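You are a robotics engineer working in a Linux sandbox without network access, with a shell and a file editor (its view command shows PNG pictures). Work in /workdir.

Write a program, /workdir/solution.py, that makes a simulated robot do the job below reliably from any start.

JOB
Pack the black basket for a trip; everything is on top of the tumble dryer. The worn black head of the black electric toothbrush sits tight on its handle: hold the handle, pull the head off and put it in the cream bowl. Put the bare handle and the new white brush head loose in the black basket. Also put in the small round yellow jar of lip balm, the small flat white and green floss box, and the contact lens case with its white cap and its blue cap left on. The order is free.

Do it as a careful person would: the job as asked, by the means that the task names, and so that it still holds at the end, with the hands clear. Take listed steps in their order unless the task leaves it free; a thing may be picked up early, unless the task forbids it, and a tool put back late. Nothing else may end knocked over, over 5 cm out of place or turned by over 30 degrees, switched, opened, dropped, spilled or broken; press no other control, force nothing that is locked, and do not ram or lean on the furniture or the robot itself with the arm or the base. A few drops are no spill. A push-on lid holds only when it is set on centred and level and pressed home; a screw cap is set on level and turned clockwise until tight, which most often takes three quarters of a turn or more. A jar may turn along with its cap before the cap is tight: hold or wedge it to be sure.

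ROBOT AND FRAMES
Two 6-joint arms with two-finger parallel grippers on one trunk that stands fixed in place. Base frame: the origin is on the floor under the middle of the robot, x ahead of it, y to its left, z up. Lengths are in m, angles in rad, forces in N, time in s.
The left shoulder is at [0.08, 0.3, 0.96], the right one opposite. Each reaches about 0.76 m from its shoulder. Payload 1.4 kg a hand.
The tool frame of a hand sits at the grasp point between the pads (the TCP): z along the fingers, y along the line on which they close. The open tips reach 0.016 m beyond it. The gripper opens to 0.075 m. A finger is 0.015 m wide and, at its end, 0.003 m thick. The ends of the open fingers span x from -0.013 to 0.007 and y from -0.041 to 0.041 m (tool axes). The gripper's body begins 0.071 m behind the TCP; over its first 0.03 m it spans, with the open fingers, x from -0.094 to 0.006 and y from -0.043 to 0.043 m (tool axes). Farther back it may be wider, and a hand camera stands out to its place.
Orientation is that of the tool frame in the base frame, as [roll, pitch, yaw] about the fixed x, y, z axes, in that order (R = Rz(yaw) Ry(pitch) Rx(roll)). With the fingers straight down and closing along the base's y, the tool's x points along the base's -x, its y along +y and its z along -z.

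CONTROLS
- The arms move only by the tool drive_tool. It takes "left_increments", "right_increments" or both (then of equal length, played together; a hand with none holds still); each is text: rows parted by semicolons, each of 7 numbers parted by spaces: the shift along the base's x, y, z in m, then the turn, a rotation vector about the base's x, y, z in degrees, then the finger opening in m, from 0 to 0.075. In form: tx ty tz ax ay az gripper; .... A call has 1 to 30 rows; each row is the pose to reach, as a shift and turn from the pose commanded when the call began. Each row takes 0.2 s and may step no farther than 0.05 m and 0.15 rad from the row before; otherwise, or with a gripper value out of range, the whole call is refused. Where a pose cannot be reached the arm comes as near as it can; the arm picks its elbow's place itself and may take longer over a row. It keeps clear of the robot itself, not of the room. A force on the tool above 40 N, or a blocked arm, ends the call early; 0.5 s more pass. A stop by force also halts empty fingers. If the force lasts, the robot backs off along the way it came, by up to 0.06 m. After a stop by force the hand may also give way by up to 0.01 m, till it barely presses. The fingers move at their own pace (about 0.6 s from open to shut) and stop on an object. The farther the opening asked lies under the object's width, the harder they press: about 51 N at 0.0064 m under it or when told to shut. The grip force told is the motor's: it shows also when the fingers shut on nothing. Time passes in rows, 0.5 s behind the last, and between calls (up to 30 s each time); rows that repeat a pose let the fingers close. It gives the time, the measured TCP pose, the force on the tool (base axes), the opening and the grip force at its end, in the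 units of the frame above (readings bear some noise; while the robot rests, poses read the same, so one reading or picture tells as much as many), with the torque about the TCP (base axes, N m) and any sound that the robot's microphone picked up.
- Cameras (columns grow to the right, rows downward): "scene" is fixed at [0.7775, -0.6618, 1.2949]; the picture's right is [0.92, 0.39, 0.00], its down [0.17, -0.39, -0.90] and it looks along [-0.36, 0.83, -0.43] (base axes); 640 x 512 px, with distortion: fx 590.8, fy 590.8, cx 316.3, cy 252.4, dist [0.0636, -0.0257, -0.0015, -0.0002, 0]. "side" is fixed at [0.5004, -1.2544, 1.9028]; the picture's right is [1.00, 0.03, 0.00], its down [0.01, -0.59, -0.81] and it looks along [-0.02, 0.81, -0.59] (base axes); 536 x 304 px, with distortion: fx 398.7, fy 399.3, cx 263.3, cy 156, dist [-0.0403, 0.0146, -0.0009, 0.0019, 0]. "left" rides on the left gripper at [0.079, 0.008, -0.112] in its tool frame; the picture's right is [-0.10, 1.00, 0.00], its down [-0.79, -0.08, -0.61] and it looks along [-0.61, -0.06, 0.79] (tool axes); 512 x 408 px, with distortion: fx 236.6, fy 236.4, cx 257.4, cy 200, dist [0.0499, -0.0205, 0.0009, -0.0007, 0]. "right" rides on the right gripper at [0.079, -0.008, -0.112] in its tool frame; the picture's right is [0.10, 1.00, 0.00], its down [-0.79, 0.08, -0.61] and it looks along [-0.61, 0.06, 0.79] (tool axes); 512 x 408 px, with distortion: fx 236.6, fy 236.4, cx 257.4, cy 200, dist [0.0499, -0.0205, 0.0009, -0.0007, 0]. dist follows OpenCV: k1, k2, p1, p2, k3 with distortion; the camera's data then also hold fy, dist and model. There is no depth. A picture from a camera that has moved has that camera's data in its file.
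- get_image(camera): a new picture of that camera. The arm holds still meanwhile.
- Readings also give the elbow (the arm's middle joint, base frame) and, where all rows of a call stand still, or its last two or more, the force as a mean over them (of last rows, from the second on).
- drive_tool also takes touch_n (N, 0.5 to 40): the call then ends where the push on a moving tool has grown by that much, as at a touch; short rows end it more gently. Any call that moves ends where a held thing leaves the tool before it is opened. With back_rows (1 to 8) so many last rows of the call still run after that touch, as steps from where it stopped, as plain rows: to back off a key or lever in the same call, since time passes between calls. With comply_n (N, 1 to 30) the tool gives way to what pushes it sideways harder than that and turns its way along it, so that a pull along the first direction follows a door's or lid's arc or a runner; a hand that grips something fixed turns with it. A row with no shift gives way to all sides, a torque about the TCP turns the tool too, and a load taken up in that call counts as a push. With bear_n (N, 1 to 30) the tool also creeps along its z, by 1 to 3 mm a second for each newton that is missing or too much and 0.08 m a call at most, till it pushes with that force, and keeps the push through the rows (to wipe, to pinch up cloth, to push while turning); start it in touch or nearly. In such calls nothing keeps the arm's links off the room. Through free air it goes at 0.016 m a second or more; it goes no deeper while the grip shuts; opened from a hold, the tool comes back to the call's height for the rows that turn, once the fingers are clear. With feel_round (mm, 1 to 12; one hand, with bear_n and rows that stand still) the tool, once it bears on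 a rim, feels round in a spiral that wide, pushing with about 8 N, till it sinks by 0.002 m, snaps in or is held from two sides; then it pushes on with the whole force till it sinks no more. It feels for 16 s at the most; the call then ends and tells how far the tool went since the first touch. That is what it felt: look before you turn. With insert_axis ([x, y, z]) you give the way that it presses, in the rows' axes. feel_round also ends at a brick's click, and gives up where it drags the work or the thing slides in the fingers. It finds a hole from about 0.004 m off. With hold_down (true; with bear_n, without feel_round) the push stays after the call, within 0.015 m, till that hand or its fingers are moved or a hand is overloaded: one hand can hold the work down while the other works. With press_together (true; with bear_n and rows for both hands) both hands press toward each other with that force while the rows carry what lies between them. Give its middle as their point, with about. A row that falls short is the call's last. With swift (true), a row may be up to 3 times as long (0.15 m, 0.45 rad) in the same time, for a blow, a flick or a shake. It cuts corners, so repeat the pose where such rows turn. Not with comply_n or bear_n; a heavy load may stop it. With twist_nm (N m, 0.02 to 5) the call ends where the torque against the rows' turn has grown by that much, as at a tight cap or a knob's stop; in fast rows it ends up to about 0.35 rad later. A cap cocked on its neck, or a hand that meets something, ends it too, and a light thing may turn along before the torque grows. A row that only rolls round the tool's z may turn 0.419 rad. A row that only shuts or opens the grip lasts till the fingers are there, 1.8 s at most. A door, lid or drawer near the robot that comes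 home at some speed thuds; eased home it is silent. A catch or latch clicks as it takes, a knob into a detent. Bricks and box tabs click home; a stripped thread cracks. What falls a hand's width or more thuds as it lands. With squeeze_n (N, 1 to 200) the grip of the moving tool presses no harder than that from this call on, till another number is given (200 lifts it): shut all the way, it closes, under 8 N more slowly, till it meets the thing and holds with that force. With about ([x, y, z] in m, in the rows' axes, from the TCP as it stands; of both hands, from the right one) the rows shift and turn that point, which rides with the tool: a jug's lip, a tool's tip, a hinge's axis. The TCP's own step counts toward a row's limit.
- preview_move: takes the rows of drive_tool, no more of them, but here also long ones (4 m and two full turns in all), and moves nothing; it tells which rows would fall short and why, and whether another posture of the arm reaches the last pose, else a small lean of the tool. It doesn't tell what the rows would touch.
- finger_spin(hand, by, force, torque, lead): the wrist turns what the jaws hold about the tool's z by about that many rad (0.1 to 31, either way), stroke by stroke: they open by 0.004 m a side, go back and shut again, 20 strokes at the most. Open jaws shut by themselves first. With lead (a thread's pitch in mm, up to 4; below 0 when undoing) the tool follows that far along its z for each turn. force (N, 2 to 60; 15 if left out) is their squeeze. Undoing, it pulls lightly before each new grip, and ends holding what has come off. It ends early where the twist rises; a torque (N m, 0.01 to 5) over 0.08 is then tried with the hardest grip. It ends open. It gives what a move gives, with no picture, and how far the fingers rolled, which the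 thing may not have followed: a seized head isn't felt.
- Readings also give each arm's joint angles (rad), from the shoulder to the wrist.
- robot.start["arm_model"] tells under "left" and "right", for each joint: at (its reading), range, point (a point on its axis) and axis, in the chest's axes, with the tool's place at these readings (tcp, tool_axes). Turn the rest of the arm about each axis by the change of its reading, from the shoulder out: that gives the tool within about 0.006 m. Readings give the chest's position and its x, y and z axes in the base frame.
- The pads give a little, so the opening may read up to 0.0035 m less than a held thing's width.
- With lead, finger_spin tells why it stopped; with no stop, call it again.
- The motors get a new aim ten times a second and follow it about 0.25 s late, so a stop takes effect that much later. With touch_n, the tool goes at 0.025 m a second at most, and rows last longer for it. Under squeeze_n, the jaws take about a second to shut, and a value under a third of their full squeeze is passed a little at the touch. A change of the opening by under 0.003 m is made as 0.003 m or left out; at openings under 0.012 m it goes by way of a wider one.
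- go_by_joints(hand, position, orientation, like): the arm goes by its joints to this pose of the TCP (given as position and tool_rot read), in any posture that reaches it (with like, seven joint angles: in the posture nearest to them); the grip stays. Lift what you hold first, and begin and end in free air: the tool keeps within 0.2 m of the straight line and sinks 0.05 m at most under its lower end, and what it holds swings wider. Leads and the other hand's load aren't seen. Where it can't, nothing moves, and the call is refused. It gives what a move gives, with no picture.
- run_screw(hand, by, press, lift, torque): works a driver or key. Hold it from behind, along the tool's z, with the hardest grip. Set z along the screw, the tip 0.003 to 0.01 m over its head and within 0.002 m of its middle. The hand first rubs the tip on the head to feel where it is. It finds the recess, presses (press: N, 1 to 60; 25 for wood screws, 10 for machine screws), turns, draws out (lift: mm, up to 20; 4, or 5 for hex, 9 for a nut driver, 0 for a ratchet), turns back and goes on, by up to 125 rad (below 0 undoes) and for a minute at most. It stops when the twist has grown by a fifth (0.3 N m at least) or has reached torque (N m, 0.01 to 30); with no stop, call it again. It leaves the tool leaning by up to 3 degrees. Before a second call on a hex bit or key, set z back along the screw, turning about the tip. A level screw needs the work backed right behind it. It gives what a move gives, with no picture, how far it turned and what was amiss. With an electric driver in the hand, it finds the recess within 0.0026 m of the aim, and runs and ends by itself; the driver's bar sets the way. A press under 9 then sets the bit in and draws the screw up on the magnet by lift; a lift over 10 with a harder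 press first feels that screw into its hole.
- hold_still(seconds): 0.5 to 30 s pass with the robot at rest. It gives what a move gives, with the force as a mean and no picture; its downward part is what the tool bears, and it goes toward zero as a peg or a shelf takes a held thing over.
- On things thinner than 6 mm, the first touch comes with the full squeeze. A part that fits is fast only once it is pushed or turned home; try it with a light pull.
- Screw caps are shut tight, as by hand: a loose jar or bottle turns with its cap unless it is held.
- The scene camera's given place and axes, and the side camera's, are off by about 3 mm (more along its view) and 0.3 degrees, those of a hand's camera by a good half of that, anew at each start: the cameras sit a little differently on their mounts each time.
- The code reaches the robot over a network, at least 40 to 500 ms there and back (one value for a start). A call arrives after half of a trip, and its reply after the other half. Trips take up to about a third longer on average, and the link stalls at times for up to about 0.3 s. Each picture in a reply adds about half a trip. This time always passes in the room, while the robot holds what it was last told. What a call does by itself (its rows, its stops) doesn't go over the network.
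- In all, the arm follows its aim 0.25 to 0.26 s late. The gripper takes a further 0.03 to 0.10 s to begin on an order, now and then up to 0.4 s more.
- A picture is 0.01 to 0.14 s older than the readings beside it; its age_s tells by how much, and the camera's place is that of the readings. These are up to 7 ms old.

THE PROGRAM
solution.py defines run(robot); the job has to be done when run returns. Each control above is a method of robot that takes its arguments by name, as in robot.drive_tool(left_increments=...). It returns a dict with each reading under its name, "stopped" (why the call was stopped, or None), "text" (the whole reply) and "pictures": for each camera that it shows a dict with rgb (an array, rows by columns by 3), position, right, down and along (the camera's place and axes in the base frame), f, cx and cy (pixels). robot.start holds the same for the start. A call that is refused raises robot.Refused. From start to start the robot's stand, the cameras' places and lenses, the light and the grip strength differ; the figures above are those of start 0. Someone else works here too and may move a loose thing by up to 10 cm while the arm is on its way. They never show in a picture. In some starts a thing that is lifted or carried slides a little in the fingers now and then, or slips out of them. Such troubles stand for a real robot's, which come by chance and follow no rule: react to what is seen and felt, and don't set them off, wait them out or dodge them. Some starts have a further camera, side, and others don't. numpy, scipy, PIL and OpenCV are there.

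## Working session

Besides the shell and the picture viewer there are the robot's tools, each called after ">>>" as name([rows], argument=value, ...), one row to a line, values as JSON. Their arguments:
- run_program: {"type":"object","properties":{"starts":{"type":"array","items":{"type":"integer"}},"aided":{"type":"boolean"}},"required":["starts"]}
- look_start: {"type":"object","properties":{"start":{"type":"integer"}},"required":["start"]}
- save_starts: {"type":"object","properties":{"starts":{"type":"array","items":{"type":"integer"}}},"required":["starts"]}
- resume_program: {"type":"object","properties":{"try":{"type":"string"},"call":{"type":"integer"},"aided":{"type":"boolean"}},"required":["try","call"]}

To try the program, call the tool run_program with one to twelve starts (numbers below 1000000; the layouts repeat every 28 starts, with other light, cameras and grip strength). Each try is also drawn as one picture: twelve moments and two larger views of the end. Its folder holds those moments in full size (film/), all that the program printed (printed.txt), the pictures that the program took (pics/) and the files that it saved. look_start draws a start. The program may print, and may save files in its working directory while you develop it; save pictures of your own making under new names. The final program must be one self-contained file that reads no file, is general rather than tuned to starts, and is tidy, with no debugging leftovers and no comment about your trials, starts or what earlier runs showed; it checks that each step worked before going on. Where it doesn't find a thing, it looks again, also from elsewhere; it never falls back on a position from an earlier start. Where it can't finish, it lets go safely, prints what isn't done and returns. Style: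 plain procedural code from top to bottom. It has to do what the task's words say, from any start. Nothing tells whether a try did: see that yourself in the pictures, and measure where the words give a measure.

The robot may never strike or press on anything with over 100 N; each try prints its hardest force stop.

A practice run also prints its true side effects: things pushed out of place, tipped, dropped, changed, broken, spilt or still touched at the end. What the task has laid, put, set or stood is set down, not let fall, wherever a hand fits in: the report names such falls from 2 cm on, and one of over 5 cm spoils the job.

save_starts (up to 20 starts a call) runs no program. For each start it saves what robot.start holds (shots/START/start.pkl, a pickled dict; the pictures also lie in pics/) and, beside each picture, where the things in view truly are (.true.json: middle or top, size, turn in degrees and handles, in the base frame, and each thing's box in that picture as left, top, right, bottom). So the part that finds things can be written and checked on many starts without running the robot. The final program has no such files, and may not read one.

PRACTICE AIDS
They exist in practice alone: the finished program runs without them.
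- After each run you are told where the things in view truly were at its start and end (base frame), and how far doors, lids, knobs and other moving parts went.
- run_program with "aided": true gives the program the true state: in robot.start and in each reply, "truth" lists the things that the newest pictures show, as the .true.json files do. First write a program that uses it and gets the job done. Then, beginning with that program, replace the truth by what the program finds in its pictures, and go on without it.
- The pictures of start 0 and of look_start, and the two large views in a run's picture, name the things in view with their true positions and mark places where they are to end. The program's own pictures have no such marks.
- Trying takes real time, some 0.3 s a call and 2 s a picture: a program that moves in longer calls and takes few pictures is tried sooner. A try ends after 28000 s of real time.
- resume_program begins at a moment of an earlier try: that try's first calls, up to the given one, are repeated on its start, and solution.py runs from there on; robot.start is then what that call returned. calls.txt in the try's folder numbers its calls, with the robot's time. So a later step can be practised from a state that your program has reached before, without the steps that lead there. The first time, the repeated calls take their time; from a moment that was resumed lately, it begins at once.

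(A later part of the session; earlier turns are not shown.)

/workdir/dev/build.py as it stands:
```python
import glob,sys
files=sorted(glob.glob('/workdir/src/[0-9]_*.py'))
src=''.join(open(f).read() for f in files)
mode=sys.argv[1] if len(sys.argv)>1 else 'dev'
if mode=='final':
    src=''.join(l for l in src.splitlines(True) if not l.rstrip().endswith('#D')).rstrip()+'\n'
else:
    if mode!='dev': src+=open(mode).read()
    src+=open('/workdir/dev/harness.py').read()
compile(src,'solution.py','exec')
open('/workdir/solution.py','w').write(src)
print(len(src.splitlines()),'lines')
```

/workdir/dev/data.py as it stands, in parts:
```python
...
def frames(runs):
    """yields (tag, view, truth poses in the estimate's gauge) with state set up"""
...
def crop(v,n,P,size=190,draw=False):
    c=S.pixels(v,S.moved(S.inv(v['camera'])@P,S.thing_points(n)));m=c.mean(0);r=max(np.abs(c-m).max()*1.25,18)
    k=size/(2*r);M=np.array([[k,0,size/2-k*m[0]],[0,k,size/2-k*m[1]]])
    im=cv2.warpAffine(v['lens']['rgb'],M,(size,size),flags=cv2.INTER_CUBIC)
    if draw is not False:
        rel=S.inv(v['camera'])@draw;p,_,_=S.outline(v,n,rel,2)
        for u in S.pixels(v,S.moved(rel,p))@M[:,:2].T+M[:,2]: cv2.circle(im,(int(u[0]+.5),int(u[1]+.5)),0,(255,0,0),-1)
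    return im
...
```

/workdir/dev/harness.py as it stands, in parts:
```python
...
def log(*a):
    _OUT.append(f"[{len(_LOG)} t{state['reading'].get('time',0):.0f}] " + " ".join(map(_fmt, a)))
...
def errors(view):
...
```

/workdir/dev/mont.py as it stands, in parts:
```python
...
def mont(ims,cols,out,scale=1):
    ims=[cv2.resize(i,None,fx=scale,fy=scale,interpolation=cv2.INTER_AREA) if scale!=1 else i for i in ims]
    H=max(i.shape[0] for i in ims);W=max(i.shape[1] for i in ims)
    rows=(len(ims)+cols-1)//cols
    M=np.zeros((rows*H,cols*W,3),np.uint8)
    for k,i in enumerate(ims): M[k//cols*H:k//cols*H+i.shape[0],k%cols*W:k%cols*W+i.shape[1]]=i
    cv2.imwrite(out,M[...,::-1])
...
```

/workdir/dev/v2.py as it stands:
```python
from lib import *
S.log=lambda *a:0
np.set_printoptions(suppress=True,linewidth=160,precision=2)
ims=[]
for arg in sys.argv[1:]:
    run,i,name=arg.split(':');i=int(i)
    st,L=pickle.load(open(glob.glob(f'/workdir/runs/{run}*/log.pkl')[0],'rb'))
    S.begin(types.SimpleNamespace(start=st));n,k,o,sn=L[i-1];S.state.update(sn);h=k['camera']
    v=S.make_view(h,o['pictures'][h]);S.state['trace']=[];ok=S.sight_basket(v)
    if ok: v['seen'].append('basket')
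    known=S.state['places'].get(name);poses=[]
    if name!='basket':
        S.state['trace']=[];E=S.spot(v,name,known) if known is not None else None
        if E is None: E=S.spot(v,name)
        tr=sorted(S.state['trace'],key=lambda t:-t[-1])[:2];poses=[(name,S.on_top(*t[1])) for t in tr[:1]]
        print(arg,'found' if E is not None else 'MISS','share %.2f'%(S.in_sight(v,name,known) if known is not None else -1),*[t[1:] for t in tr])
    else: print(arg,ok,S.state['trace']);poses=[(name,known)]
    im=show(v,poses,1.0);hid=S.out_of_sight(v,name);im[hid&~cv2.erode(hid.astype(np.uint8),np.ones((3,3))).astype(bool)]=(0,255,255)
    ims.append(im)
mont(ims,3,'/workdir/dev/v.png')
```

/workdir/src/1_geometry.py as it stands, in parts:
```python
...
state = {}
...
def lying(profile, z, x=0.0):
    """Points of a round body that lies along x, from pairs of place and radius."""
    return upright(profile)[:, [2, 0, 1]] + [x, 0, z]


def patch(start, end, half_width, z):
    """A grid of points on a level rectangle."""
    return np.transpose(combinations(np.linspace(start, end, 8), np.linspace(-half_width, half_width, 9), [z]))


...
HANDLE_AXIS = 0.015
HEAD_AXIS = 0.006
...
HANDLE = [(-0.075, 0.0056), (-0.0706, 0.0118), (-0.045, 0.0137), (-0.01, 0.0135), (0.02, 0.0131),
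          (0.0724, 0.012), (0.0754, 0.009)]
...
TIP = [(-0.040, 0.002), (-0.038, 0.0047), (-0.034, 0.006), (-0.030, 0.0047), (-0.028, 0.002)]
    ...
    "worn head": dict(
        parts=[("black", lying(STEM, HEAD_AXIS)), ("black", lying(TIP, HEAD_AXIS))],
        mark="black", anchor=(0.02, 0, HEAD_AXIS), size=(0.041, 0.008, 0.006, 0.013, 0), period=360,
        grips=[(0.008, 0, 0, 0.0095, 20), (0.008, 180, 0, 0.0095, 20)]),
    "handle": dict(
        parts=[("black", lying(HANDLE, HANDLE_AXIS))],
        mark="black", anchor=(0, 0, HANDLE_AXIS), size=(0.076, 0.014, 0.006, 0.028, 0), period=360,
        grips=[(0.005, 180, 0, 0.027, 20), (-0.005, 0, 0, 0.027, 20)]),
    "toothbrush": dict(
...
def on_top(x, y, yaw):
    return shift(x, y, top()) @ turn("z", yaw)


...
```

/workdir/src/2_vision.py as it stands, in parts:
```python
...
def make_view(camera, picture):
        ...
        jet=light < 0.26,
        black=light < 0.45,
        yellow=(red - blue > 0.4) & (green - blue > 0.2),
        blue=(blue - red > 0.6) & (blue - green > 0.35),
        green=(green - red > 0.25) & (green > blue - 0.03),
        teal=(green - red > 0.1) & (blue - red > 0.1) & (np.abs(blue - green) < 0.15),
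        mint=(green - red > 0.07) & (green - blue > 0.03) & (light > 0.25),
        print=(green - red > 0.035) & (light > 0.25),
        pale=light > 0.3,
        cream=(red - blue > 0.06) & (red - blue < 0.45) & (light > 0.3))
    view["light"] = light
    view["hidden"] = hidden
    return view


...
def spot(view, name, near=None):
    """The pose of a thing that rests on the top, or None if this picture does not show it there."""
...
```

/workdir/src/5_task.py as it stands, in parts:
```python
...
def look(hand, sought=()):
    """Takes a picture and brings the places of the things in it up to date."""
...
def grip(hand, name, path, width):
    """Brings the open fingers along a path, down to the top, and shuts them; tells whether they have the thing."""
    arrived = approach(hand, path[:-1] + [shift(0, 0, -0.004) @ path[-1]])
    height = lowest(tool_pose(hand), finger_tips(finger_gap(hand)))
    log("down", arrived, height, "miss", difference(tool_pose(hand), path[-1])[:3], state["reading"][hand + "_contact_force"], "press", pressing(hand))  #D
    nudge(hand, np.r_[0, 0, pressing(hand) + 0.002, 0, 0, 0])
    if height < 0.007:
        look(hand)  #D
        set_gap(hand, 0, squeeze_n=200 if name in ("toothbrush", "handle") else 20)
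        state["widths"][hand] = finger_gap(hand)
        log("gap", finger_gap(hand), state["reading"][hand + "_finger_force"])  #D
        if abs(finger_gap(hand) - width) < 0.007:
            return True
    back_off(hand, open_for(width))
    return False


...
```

View /workdir/dev/v.png

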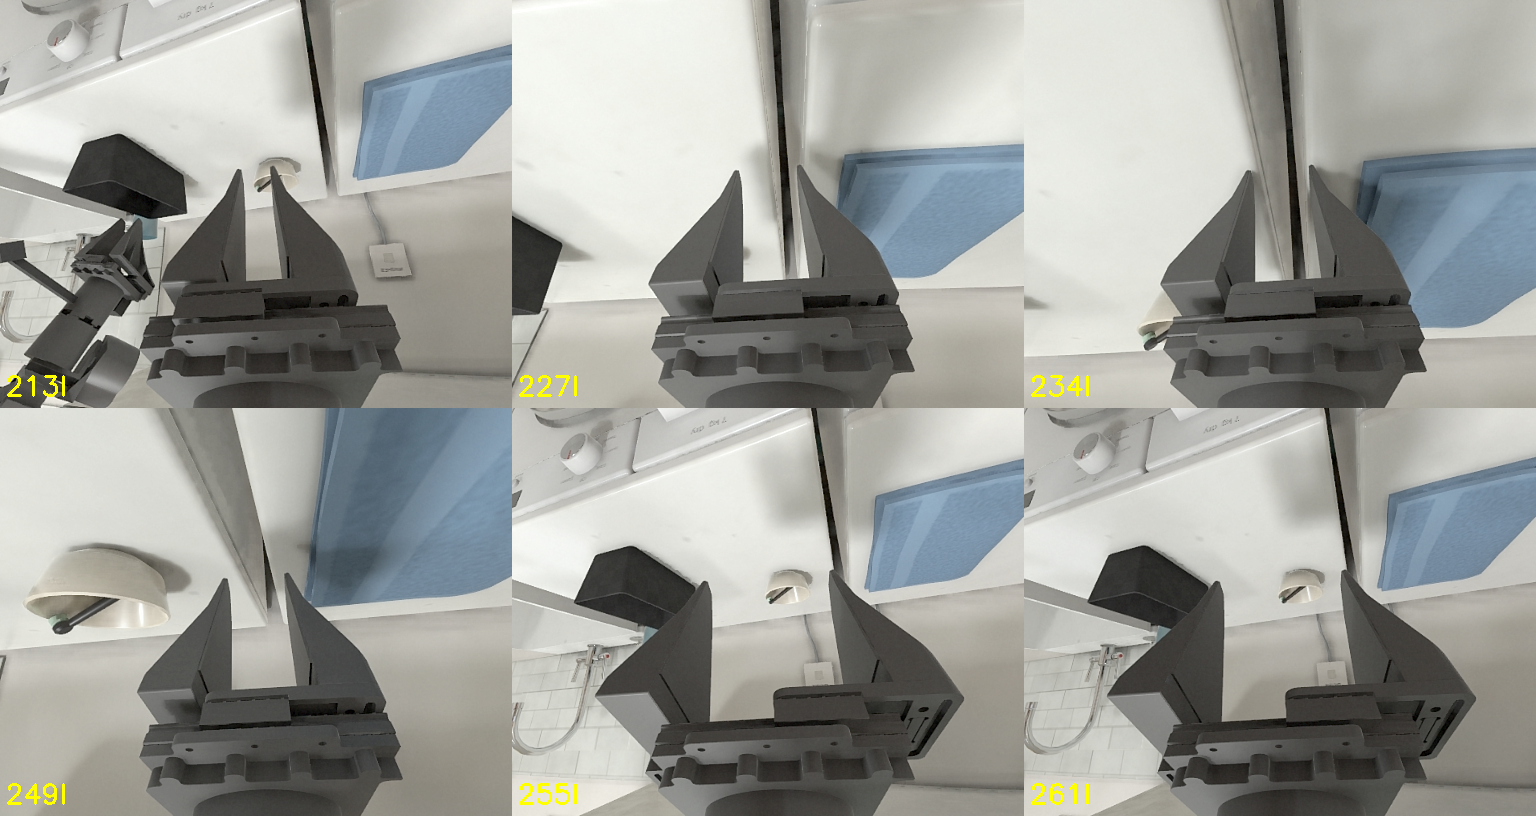

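```bash
cd /workdir && sed -n '/pick lip balm/,/pick lens case/p' runs/011_start9/log.txt | cut -c1-220 | grep -v travel; echo ------; sed -n '/pick lip balm/,/pick lens case/p' runs/011_start11/log.txt | cut -c1-220 | grep -v travel; echo -----; sed -n '/pick floss/,/STILL/p' runs/011_start12/log.txt | cut -c1-220 | grep -v travel
```

```text
[39 t60] pick lip balm -0.0173
[40 t65] grasp lip balm right <0.595,-0.136,0.869|64,39,3>
[42 t69] look right  |baske 2,-7,-1 |mug -3,-10 |lip b -3,-8 |lens  -1,-7,-9
[42 t69] pick lip balm -0.0190
[42 t69] grasp lip balm right <0.535,-0.193,0.869|97,29,-4>
[44 t72] look right  |baske 2,-7,-1 |lip b -4,-11 |lens  -2,-10,-7 |new h 2,-11,-12
[47 t76] down True -0.0004 miss [0.001,0.002,0.0003] [8.5, -0.8, 2.9] press 0.0001
[49 t76] look right  |lip b -4,-8 |lens  -2,-9,-4 |new h -2,-7,-13
[50 t80] gap 0.0353 17.5
[50 t80] plan lip balm right merit -0.0266 [0.0474,0.0122,0.0093] [55.,32.,-14.,4.] 0.0317
[51 t80] STOP row 5 (right hand): the held thing left the tool; the commanded 
[52 t86] LOST lip balm <0.533,-0.198,0.951|97,28,-4>
[54 t90] look right  |baske 2,-7,-1 |mug 2,-15 |lens  -0,-8,-2 |new h -1,-8,-13 |lip b -1,-10
[54 t90] pick lip balm -0.0220
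[54 t90] grasp lip balm right <0.541,-0.177,0.867|-13,24,0>
[56 t93] look right  |baske 3,-7,-1 |mug 5,-14 |lens  -1,-8,-1 |new h -0,-7,-12 |lip b -1,-9
[59 t96] down True 0.0004 miss [-0.0001,0.0001,-0.0005] [-4.8, -1.2, 1.6] press 0.0067
[61 t97] look right  |baske 3,-8,-1 |mug 6,-17 |lens  -1,-10,-1 |new h 0,-9,-13 |lip b -2,-11
[62 t100] gap 0.0352 16.1
[62 t100] plan lip balm right merit -0.0291 [0.0443,0.0114,0.0025] [57.,33.,-13.,21.] 0.0327
[65 t110] look right  |baske 1,-8,-1 ||held lip b -4,-9,5 y97 t35/35 foot0.939
[71 t117] placed True <0.046,0.011,0.030|88,34,-14> miss [-0.0031,-0.0011,-0.0026] [8.1, 3.7, 4.4] 0.0094
[72 t117] look right  |baske 0,-8,-1 ||held lip b -4,-11,3 y91 t17/16 foot0.852
[79 t125] look right  |baske 0,-9,-1
[79 t125] pick lens case -0.0130
------
[38 t65] pick lip balm -0.0156
[39 t70] grasp lip balm right <0.545,-0.085,0.867|74,32,1>
[41 t74] look right  |baske 6,4,0 |lip b 7,6 |lens  7,4,-1
[44 t79] down True -0.0001 miss [0.0008,0.001,-0.0001] [-6.3, -2.5, 2.5] press 0.0110
[46 t80] look right  |baske 6,4,-0 |lip b 7,6 |lens  7,4,-1
[47 t84] gap 0.0352 16.2
[47 t84] plan lip balm right merit -0.0269 [0.0461,0.0133,0.0035] [48.,34.,-8.,25.] 0.0186
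[48 t84] STOP row 4 (right hand): the held thing left the tool; the commanded 
[49 t88] LOST lip balm <0.543,-0.078,0.926|74,31,2>
[51 t92] look right  |baske 6,4,0 |lens  7,2,-0 |new h 8,5,-12 |lip b 7,1
[51 t92] pick lip balm -0.0209
[51 t92] grasp lip balm right <0.533,-0.084,0.866|49,40,3>
[53 t96] look right  |baske 6,3,-0 |mug 10,4 |lens  7,1,0 |new h 18,3,-11 |lip b 8,2
[56 t100] down True -0.0002 miss [-0.0008,-0.,0.0002] [-4.4, -2.0, 0.9] press 0.0056
[58 t101] look right  |baske 6,4,-0 |mug 11,7 |lens  7,2,1 |new h 19,3,-11 |lip b 7,4
[59 t105] gap 0.0354 16.4
[59 t105] plan lip balm right merit -0.0249 [0.0439,0.0172,0.002] [51.,36.,-9.,24.] 0.0136
[61 t111] look right  |baske 6,4,0 ||held lip b 2,4,2 y98 t31/30 foot0.946
[67 t120] placed True <0.044,0.015,0.030|89,36,-9> miss [-0.0009,-0.0005,-0.0033] [-7.2, -2.3, 1.1] 0.0107
[68 t120] look right  |baske 7,5,0 ||held lip b 4,6,1 y94 t13/12 foot0.852
[75 t129] look right  |baske 7,4,0
[75 t129] pick lens case -0.0112
-----
[15 t29] pick floss -0.0127
[15 t29] grasp floss left <0.513,0.219,0.866|-3,19,0>
[17 t32] look left  |baske 4,-2,-1 |bowl 1,1 |floss 0,1,-3 |tooth 4,-1,0
[17 t32] pick floss -0.0199
[17 t32] grasp floss left <0.497,0.172,0.867|-92,37,-0>
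[19 t38] look left  |baske 4,-2,-1 |bowl 2,5 |floss 3,4,1 |tooth 5,1,3
[22 t42] down True 0.0014 miss [0.0003,0.0002,-0.0015] [-3.2, 2.1, 2.0] press 0.0098
[24 t43] look left  |baske 5,-2,-0 |floss 1,19,2
[25 t47] gap 0.0496 15.9
[25 t47] plan floss left merit -0.0274 [-0.0209,-0.0044,0.0095] [-57.,37.,5.,15.] 0.0237
[27 t54] look left  |baske 5,-3,-0 |mug 5,-5 ||held floss 4,19,1 y3 t20/20 foot0.961
[33 t62] placed True <-0.021,-0.015,0.032|-91,37,5> miss [-0.0009,-0.0009,0.0001] [2.7, -0.9, 2.0] 0.0040
[34 t62] look left  |baske -42,-48,90 ||held floss 2,19,3 y1 t6/6 foot0.86
[41 t71] look left  |baske 6,-1,0 |mug 5,2
[41 t71] pick lip balm -0.0181
[42 t77] grasp lip balm right <0.592,-0.136,0.867|70,38,0>
[44 t81] look right  |baske 2,-5,-0 |mug 1,-5 |lip b -0,-6 |lens  0,-7,0
[47 t85] down True -0.0020 miss [-0.0002,-0.0002,0.0021] [2.4, -0.7, 4.3] press 0.0105
[49 t86] look right  |baske 1,-6,-1 |lip b -1,-5 |lens  -1,-7,1
[50 t90] gap 0.0353 15.8
[50 t90] plan lip balm right merit -0.0352 [0.0129,0.0185,0.0045] [58.,36.,-4.,24.] 0.0050
[52 t95] look right  |baske 1,-6,-1 ||held lip b -0,-8,3 y88 t27/26 foot0.945
[57 t103] placed True <0.012,0.014,0.027|89,37,-5> miss [0.0005,0.0008,-0.0009] [-10.1, -5.0, -1.4] 0.0060
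[58 t103] look right  |baske 1,-5,-1 ||held lip b -1,-6,2 y90 t5/5 foot0.854
[65 t112] look right  |baske 1,-6,-1
[65 t112] pick lens case -0.0175
[65 t112] grasp lens case right <0.494,-0.149,0.871|1,20,9>
[67 t117] look right  |baske 1,-5,-1 |bowl |lens  -2,-6,-2 |new h -0,-6,-15
[70 t122] down True -0.0011 miss [0.0009,0.0008,0.0011] [-2.7, -1.0, 2.9] press 0.0063
[72 t123] look right  |baske 1,-4,-1 |lens  -3,-4,-1 |new h 1,-6,-15
[73 t126] gap 0.0249 16.2
[73 t126] plan lens case right merit -0.0297 [-0.0307,-0.0015,0.0048] [58.,21.,-2.,24.] 0.0279
[75 t134] look right  |baske 1,-4,-2 |bowl 10,2 ||held lens  -2,-5,6 y-1 t33/33 foot0.948
[81 t143] placed False <-0.028,-0.003,0.044|89,22,-3> miss [-0.0034,-0.0025,-0.0134] [2.4, 1.6, 11.3] 0.0318
[82 t143] look right  |baske -0,-5,-1
[89 t152] look right  |baske -0,-5,-2 |bowl 10,0
[89 t152] pick new head -0.0029
[89 t152] grasp new head right <0.559,-0.234,0.868|-15,19,-0>
[91 t159] look right  |baske -0,-6,-2 |new h -2,-6,-14
[94 t163] down True -0.0018 miss [-0.0006,0.0001,0.0018] [-2.1, 0.2, 1.6] press 0.0084
[96 t164] look right  |new h -3,-5,-14
[97 t168] gap 0.0092 33.6
[97 t168] plan new head right merit -0.0373 [-0.0273,-0.0013,0.0151] [-41.,19.,1.,15.] 0.0290
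[99 t174] look right  |baske -1,-6,-1 |mug 2,-14 |bowl 5,-5 |tooth 3,-4,-2 ||held new h -1,-3,3 y-52 t15/80 foot0.946
[104 t180] placed False <-0.035,0.003,0.053|-10,20,2> miss [-0.0029,-0.0027,-0.0175] [-6.2, -4.8, 1.7] 0.0219
[105 t180] look right  |baske -1,-6,-1 |bowl 7,-5 ||held new h -2,-3,2 y-66 t3/88 foot0.882
[111 t188] look right  |baske -1,-6,-1 |mug -1,-14 |bowl 5,-7 |tooth 3,-6,-2
[111 t188] pick toothbrush -0.0082
[112 t192] grasp toothbrush left <0.552,0.115,0.868|-2,28,0>
[114 t197] look left  |baske -0,-8,-2 |mug -0,-14 |bowl 4,-6 |tooth 1,-8,-1
[117 t201] down True 0.0025 miss [-0.0033,0.0036,-0.0027] [-3.4, 0.2, 1.2] press 0.0082
[119 t202] look left  |baske 1,-8,-2 |bowl 8,-5
[120 t204] gap 0.0272 53.6
[120 t204] pull plan -0.0468 [0.405,0.1199] [-100.,34.,26.,-8.] 0.0000
[125 t217] set down toothbrush [-0.0007,0.0009,-0.0037] 0.0133
[127 t218] look left  |baske 1,-9,-2 ||held tooth 1,-7,5 y-1 t1/90 foot0.849
[131 t224] down True 0.0016 miss [0.0011,-0.0003,-0.0017] [-2.4, 0.5, 2.5] press 0.0060
[133 t225] look left  |baske 1,-10,-2 |tooth 2,-12,-1
[134 t227] gap 0.0098 54.1
[134 t227] grasp toothbrush right <0.405,0.103,0.871|80,26,-8>
[136 t232] look right  |baske 1,-10,-2 |bowl 10,-9
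[139 t237] down True 0.0010 miss [0.0011,0.0011,-0.0009] [-6.7, -8.6, 0.1] press 0.0084
[141 t238] look right  |bowl 18,0
[142 t241] gap 0.0269 53.8
[144 t244] pull [0.003,-0.002,0.001,-0.008,-0.006,-0.004] [0.007,-0.,-0.001,0.009,0.026,-0.003] 0.0098 0.0269 False
[145 t245] pull [0.013,-0.004,0.003,-0.02,-0.046,-0.003] [0.019,-0.002,-0.,0.017,0.052,0.006] 0.0098 0.0269 False
[146 t247] pull [0.021,-0.005,0.006,-0.023,-0.077,-0.006] [0.029,-0.003,0.003,0.024,0.085,0.018] 0.0098 0.0269 False
[147 t248] pull [0.03,-0.005,0.008,-0.02,-0.11,-0.011] [0.04,-0.003,0.007,0.026,0.121,0.029] 0.0098 0.0269 False
[148 t250] pull [0.038,-0.005,0.011,-0.019,-0.142,-0.016] [0.05,-0.003,0.013,0.033,0.158,0.038] 0.0098 0.0269 False
[149 t252] pull [0.047,-0.004,0.014,-0.016,-0.175,-0.023] [0.06,-0.003,0.019,0.044,0.197,0.051] 0.0098 0.0269 False
[150 t253] pull [0.002,-0.004,0.002,-0.017,-0.011,0.007] [0.129,-0.002,0.003,0.008,0.035,0.006] 0.0098 0.0269 True
[150 t253] plan worn head left merit -0.0732 [0.0023,-0.0048,0.0084] [90.,14.,-31.,4.] 0.0197
[153 t264] look left  |bowl 14,-4 ||held worn  6,-7,3 y-18 t44/65 foot0.901 ||held handl -1,-15,5 y-1 t10/100 foot0.85
[159 t271] placed True <0.003,-0.004,0.039|83,14,-31> miss [-0.0009,0.0011,-0.0022] [-9.1, 1.0, -0.1] 0.0071
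[160 t271] look left  |bowl 10,-9 ||held worn  6,-6,2 y-17 t43/64 foot0.858 ||held handl -1,-15,5 y-1 t11/100 foot0.85
[167 t279] look left  |bowl 8,-11 ||held handl -1,-14,5 y-1 t11/100 foot0.85
[172 t290] set down handle [-0.0042,-0.005,-0.0069] 0.0174
[174 t291] look right  |bowl 8,-11 ||held handl -0,-14,6 y-1 t2/89 foot0.85
[178 t297] down True 0.0011 miss [-0.0009,-0.0011,-0.001] [6.2, 6.7, 5.2] press 0.0098
[180 t298] look right  |bowl 19,4 |handl 3,-4,179
[181 t301] gap 0.0272 54
[181 t301] plan handle right merit -0.0679 [0.0022,0.0004,0.022] [-37.,22.,5.,4.] 0.0191
[184 t309] look right  |baske 1,-10,-2 |mug 1,-19 |bowl 8,-14 ||held handl 3,-9,3 y178 t7/88 foot0.94
[190 t317] placed False <-0.013,0.004,0.061|-6,23,6> miss [-0.002,-0.002,-0.0148] [-8.9, -4.7, 6.6] 0.0331
[191 t317] look right  |baske 1,-10,-2 |bowl 1,-18 ||held handl 2,-9,2 y179 t8/89 foot0.889
[195 t322] look right  |baske 7,-8,-2 |mug 1,-20 |bowl 11,-12 ||held handl 3,-8,4 y179 t9/87 foot0.953
[195 t322] plan handle right merit -0.0681 [-0.0043,0.0051,0.0227] [-33.,23.,7.,4.] 0.0116
[197 t326] look right  |baske 7,-8,-1 |mug 4,-19 |bowl 13,-8 ||held handl 3,-8,4 y178 t9/88 foot0.943
[203 t333] placed True <-0.018,0.011,0.054|-2,24,8> miss [-0.0039,-0.0054,-0.0086] [-7.2, -4.5, 2.8] 0.0180
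[204 t333] look right  |baske 5,-9,-1 |bowl 8,-16 ||held handl 3,-11,3 y178 t10/88 foot0.88
[210 t341] look right  |baske 4,-9,-1 |mug 4,-20 |bowl 16,-8
[212 t343] look left  |baske 4,-9,-1 |bowl 9,-10 |worn  -104,102,55 |handl -92,349,3
[214 t347] look left  |baske 3,-9,-1 |bowl 7,-9 |worn  -124,101,-126
[216 t350] look left  |baske 4,-9,-1 |bowl 9,-8 |worn  -63,168,52
[219 t358] look right  |baske 5,-9,-1
[221 t360] look right  |baske 5,-9,-1 |mug 5,-13
[223 t364] look right  |baske 5,-8,-1 |mug 9,-13
[224 t367] STILL OUT worn head (0.596,0.384,0.850|178,t0)
```

```bash
cd /workdir/dev && cat tr.py; python tr.py 011_start12 15 42 floss | cut -c1-200; python tr.py 011_start12 150 270 lather | cut -c1-200 | awk '{k=$0; sub(/^[0-9]+ */,"",k); if(k!=p) print; p=k}' | head -20; python v2.py 011_start12:24:floss 011_start12:34:basket 011_start12:27:basket
```

```text
from lib import *
run,a,b,keys=sys.argv[1],int(sys.argv[2]),int(sys.argv[3]),sys.argv[4].split(',')
st,L=pickle.load(open(glob.glob(f'/workdir/runs/{run}*/log.pkl')[0],'rb'))
for i in range(a,min(b,len(L))+1):
    n,k,o,sn=L[i-1]
    if n=='get_image':
        print(i,k['camera'][0],sn['reading']['time'],*[f"{t['name'][:14]} {t['centre']} y{t['yaw']} t{t['tilt']};" for t in o['truth'] if any(x in t['name'] for x in keys) and 'centre' in t])
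17 l 32.3 sealed floss b [0.497, 0.164, 0.858] y-89.0 t0;
19 l 38.0 sealed floss b [0.497, 0.164, 0.858] y-89.0 t0;
24 l 43.4 sealed floss b [0.497, 0.164, 0.858] y-89.0 t0;
27 l 53.5 sealed floss b [0.492, -0.034, 0.979] y-92.0 t20;
34 l 61.6 sealed floss b [0.512, -0.045, 0.871] y-91.0 t6;
41 l 70.6 sealed floss b [0.509, -0.044, 0.862] y-90.0 t0;
153 l 264.0 lather bowl [0.65, 0.22, 0.873] y-90.0 t0;
160 l 271.1 lather bowl [0.654, 0.222, 0.873] y-94.0 t0;
167 l 278.8 lather bowl [0.654, 0.224, 0.873] y-93.0 t0;
174 r 291.1 lather bowl [0.654, 0.224, 0.873] y-93.0 t0;
180 r 297.7 lather bowl [0.654, 0.224, 0.873] y-93.0 t0;
184 r 309.0 lather bowl [0.654, 0.224, 0.873] y-93.0 t0;
191 r 317.1 lather bowl [0.654, 0.224, 0.873] y-93.0 t0;
195 r 322.4 lather bowl [0.654, 0.224, 0.873] y-93.0 t0;
197 r 325.6 lather bowl [0.654, 0.224, 0.873] y-93.0 t0;
204 r 333.4 lather bowl [0.654, 0.224, 0.873] y-93.0 t0;
210 r 340.6 lather bowl [0.654, 0.224, 0.873] y-93.0 t0;
212 l 343.3 lather bowl [0.654, 0.224, 0.873] y-93.0 t0;
214 l 346.7 lather bowl [0.654, 0.224, 0.873] y-93.0 t0;
216 l 350.2 lather bowl [0.654, 0.224, 0.873] y-93.0 t0;
219 r 357.6 lather bowl [0.654, 0.224, 0.873] y-93.0 t0;
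221 r 360.4 lather bowl [0.654, 0.224, 0.873] y-93.0 t0;
223 r 363.8 lather bowl [0.654, 0.224, 0.873] y-93.0 t0;
226 l 370.8 lather bowl [0.654, 0.224, 0.873] y-93.0 t0;
228 l 375.9 lather bowl [0.654, 0.224, 0.873] y-93.0 t0;
230 l 380.2 lather bowl [0.654, 0.224, 0.873] y-93.0 t0;
011_start12:24:floss found share 1.00 (array([0.51, 0.19, 4.86]), array([0.5 , 0.71]), array([0.85, 0.78]), array([0.32, 0.  ]), np.float64(0.7307304186698718)) (array([0.5 , 0.18, 0.05]), array([0.67, 0.56]), array([1., 1.]), array([0.11, 0.  ]), np.float64(0.6666270485964783))
011_start12:34:basket True [('basket', array([ 0.53, -0.02,  0.  ]), np.float64(0.2909090909090909), np.float64(0.5121042830540037), np.float64(4.057811281264678), False), ('basket', array([ 0.53, -0.02,  0.  ]), np.float64(0.6028368794326241), np.float64(0.5330812854442344), np.float64(24.411266187077054), False), ('basket', array([ 0.49, -0.08,  1.58]), np.float64(0.8457142857142858), np.float64(0.5401234567901234), np.float64(2.7933370207185675), True)]
011_start12:27:basket True [('basket', array([ 0.53, -0.02, -0.  ]), np.float64(0.994475138121547), np.float64(0.44471744471744473), np.float64(6.8483190487610495), False)]
```

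View /workdir/dev/v.png

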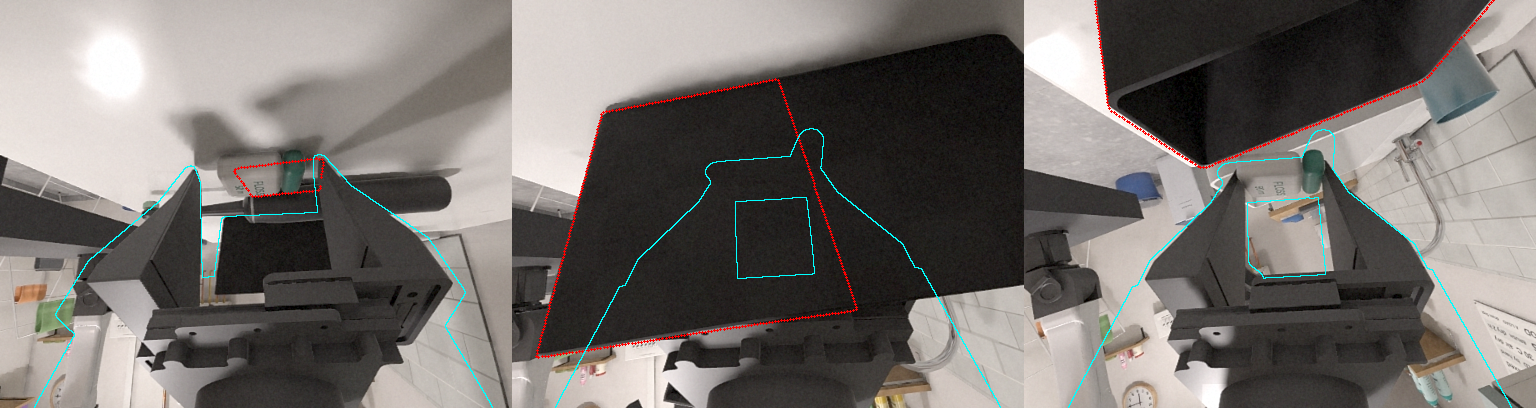

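```bash
cd /workdir && python - <<'E'
import re
p='src/5_task.py';s=open(p).read()
s=s.replace("look(hand)  #D","peek(hand)  #D");open(p,'w').write(s)
p='src/1_geometry.py';s=open(p).read()
s=s.replace('''("black", lying(TIP, HEAD_AXIS))],
        mark''','''("black", lying(TIP, HEAD_AXIS))],
        signs=[("light", patch(side * 0.05, side * 0.062, 0.003, HEAD_AXIS), 0.7) for side in (-1, 1)],
        mark''')
s=s.replace('''parts=[("black", lying(HANDLE, HANDLE_AXIS))],
        mark''','''parts=[("black", lying(HANDLE, HANDLE_AXIS))],
        signs=[("light", patch(side * 0.095, side * 0.115, 0.009, HANDLE_AXIS), 0.6) for side in (-1, 1)],
        mark''')
open(p,'w').write(s)
p='src/2_vision.py';s=open(p).read()
s=s.replace('''        pale=light > 0.3,
''','''        pale=light > 0.3,
        light=light > 0.45,
''')
open(p,'w').write(s)
p='dev/harness.py';s=open(p).read()
s+='''
def peek(hand):
    state['robot'].get_image(camera=hand)
    log('peek', hand, errors(dict(seen=[n for n in state['places'] if n in ('basket', 'bowl')])))
'''
open(p,'w').write(s)
E
cat > dev/t7.py <<'E'
"""false positives of a global search for things that are not on the top"""
from data import *
import collections
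names=sys.argv[1].split(',');cnt=collections.Counter();bad=[]
for tag,v,P,ok in frames(sys.argv[2:]):
    v['seen']=['basket'];keep=dict(S.state['places'])
    if 'toothbrush' in P or 'toothbrush' in S.state['places']: continue
    for n in names:
        if n in P or n in S.state['resting'] and n in S.state['places'] and n not in ('handle','worn head') and n not in S.state['packed']: continue
        S.state['trace']=[];E=S.spot(v,n);cnt[n]+=1
        if E is not None:
            tr=min(S.state['trace'],key=lambda t:np.abs(S.on_top(*t[1])-E).max())
            print(tag,n,E[:2,3].round(3),*[np.round(x,2) for x in tr[2:]]);bad.append((tag,v,n,E))
print(cnt)
ims=[]
for tag,v,n,E in bad[:24]:
    im=crop(v,n,E,draw=E);cv2.putText(im,tag+n[:4],(2,12),0,.4,(0,0,255),1);ims.append(im)
if ims: mont(ims,8,'/workdir/dev/v.png')
E
cd dev && time python t7.py "worn head,handle,new head,floss,lip balm,lens case" 011 010
```

```text
011s10:128l worn head [ 0.698 -0.174] [0.9] [1.] [0.26 0.06 0.  ] 1.05
011s10:203l worn head [0.589 0.435] [0.85] [1.] [0.11 0.08 0.  ] 0.95
011s11:140l worn head [ 0.696 -0.231] [0.86] [1.] [0.23 0.25 0.  ] 1.1
011s12:153l new head [0.75  0.232] [0.69] [1.] [0.13 0.2  0.  ] 0.85
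011s12:160l new head [0.723 0.197] [0.69] [1.] [0.15 0.2  0.  ] 0.87
011s12:167l worn head [0.529 0.399] [0.69] [0.56] [0.3 0.3 0. ] 0.9
011s12:216l worn head [0.596 0.384] [0.72] [1.] [0.2  0.05 0.  ] 0.85
011s9:217l worn head [0.596 0.375] [0.75] [1.] [0.3  0.13 0.  ] 0.96
010s7:175l new head [ 0.29  -0.023] [0.78] [1.] [0.11 0.16 0.  ] 0.91
010s7:206l handle [ 0.41  -0.115] [0.73] [1.] [0.38 0.4  0.  ] 1.12
010s8:154l new head [0.293 0.036] [0.78] [1.] [0.07 0.2  0.  ] 0.91
010s8:157l new head [0.651 0.249] [0.8] [0.95] [0.01 0.2  0.  ] 0.9
010s8:185l handle [ 0.383 -0.127] [0.67] [1.] [0.36 0.4  0.  ] 1.05
Counter({'worn head': 90, 'handle': 90, 'new head': 90, 'floss': 90, 'lip balm': 90, 'lens case': 90})
real	2m13.498s
user	2m13.034s
sys	0m0.590s
```

View /workdir/dev/v.png

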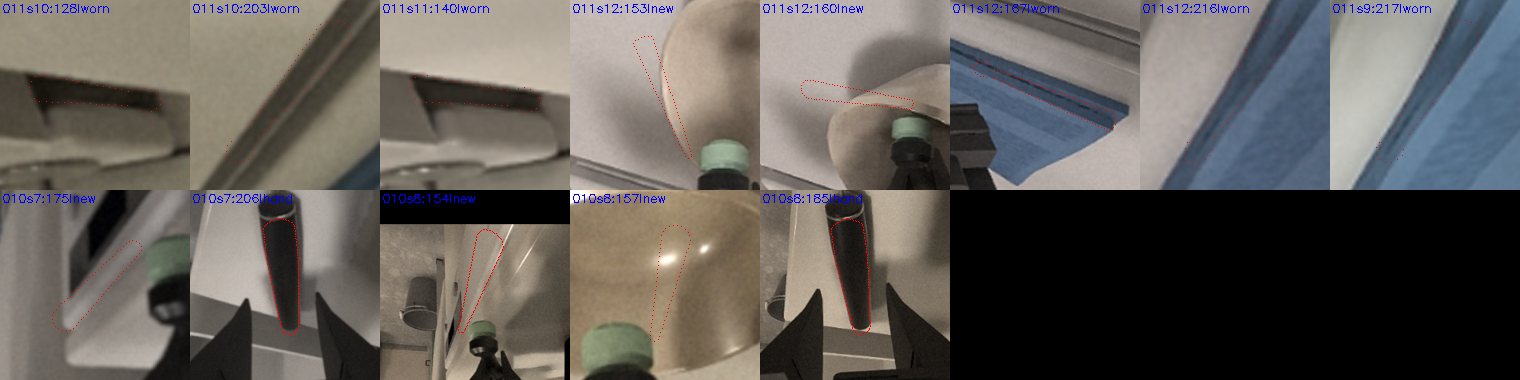

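```bash
cd /workdir && python - <<'E'
p='src/1_geometry.py';s=open(p).read()
s=s.replace('''        signs=[("light", patch(side * 0.05, side * 0.062, 0.003, HEAD_AXIS), 0.7) for side in (-1, 1)],
''','''        signs=[("mint", patch(-0.044, -0.024, 0.018, HEAD_AXIS), 0.02),
               ("light", patch(0.05, 0.062, 0.003, HEAD_AXIS), 0.7)],
''')
open(p,'w').write(s)
E
python dev/build.py; cd dev; python t7.py "worn head" 011 010
```

```text
1516 lines
Counter({'worn head': 90})
```

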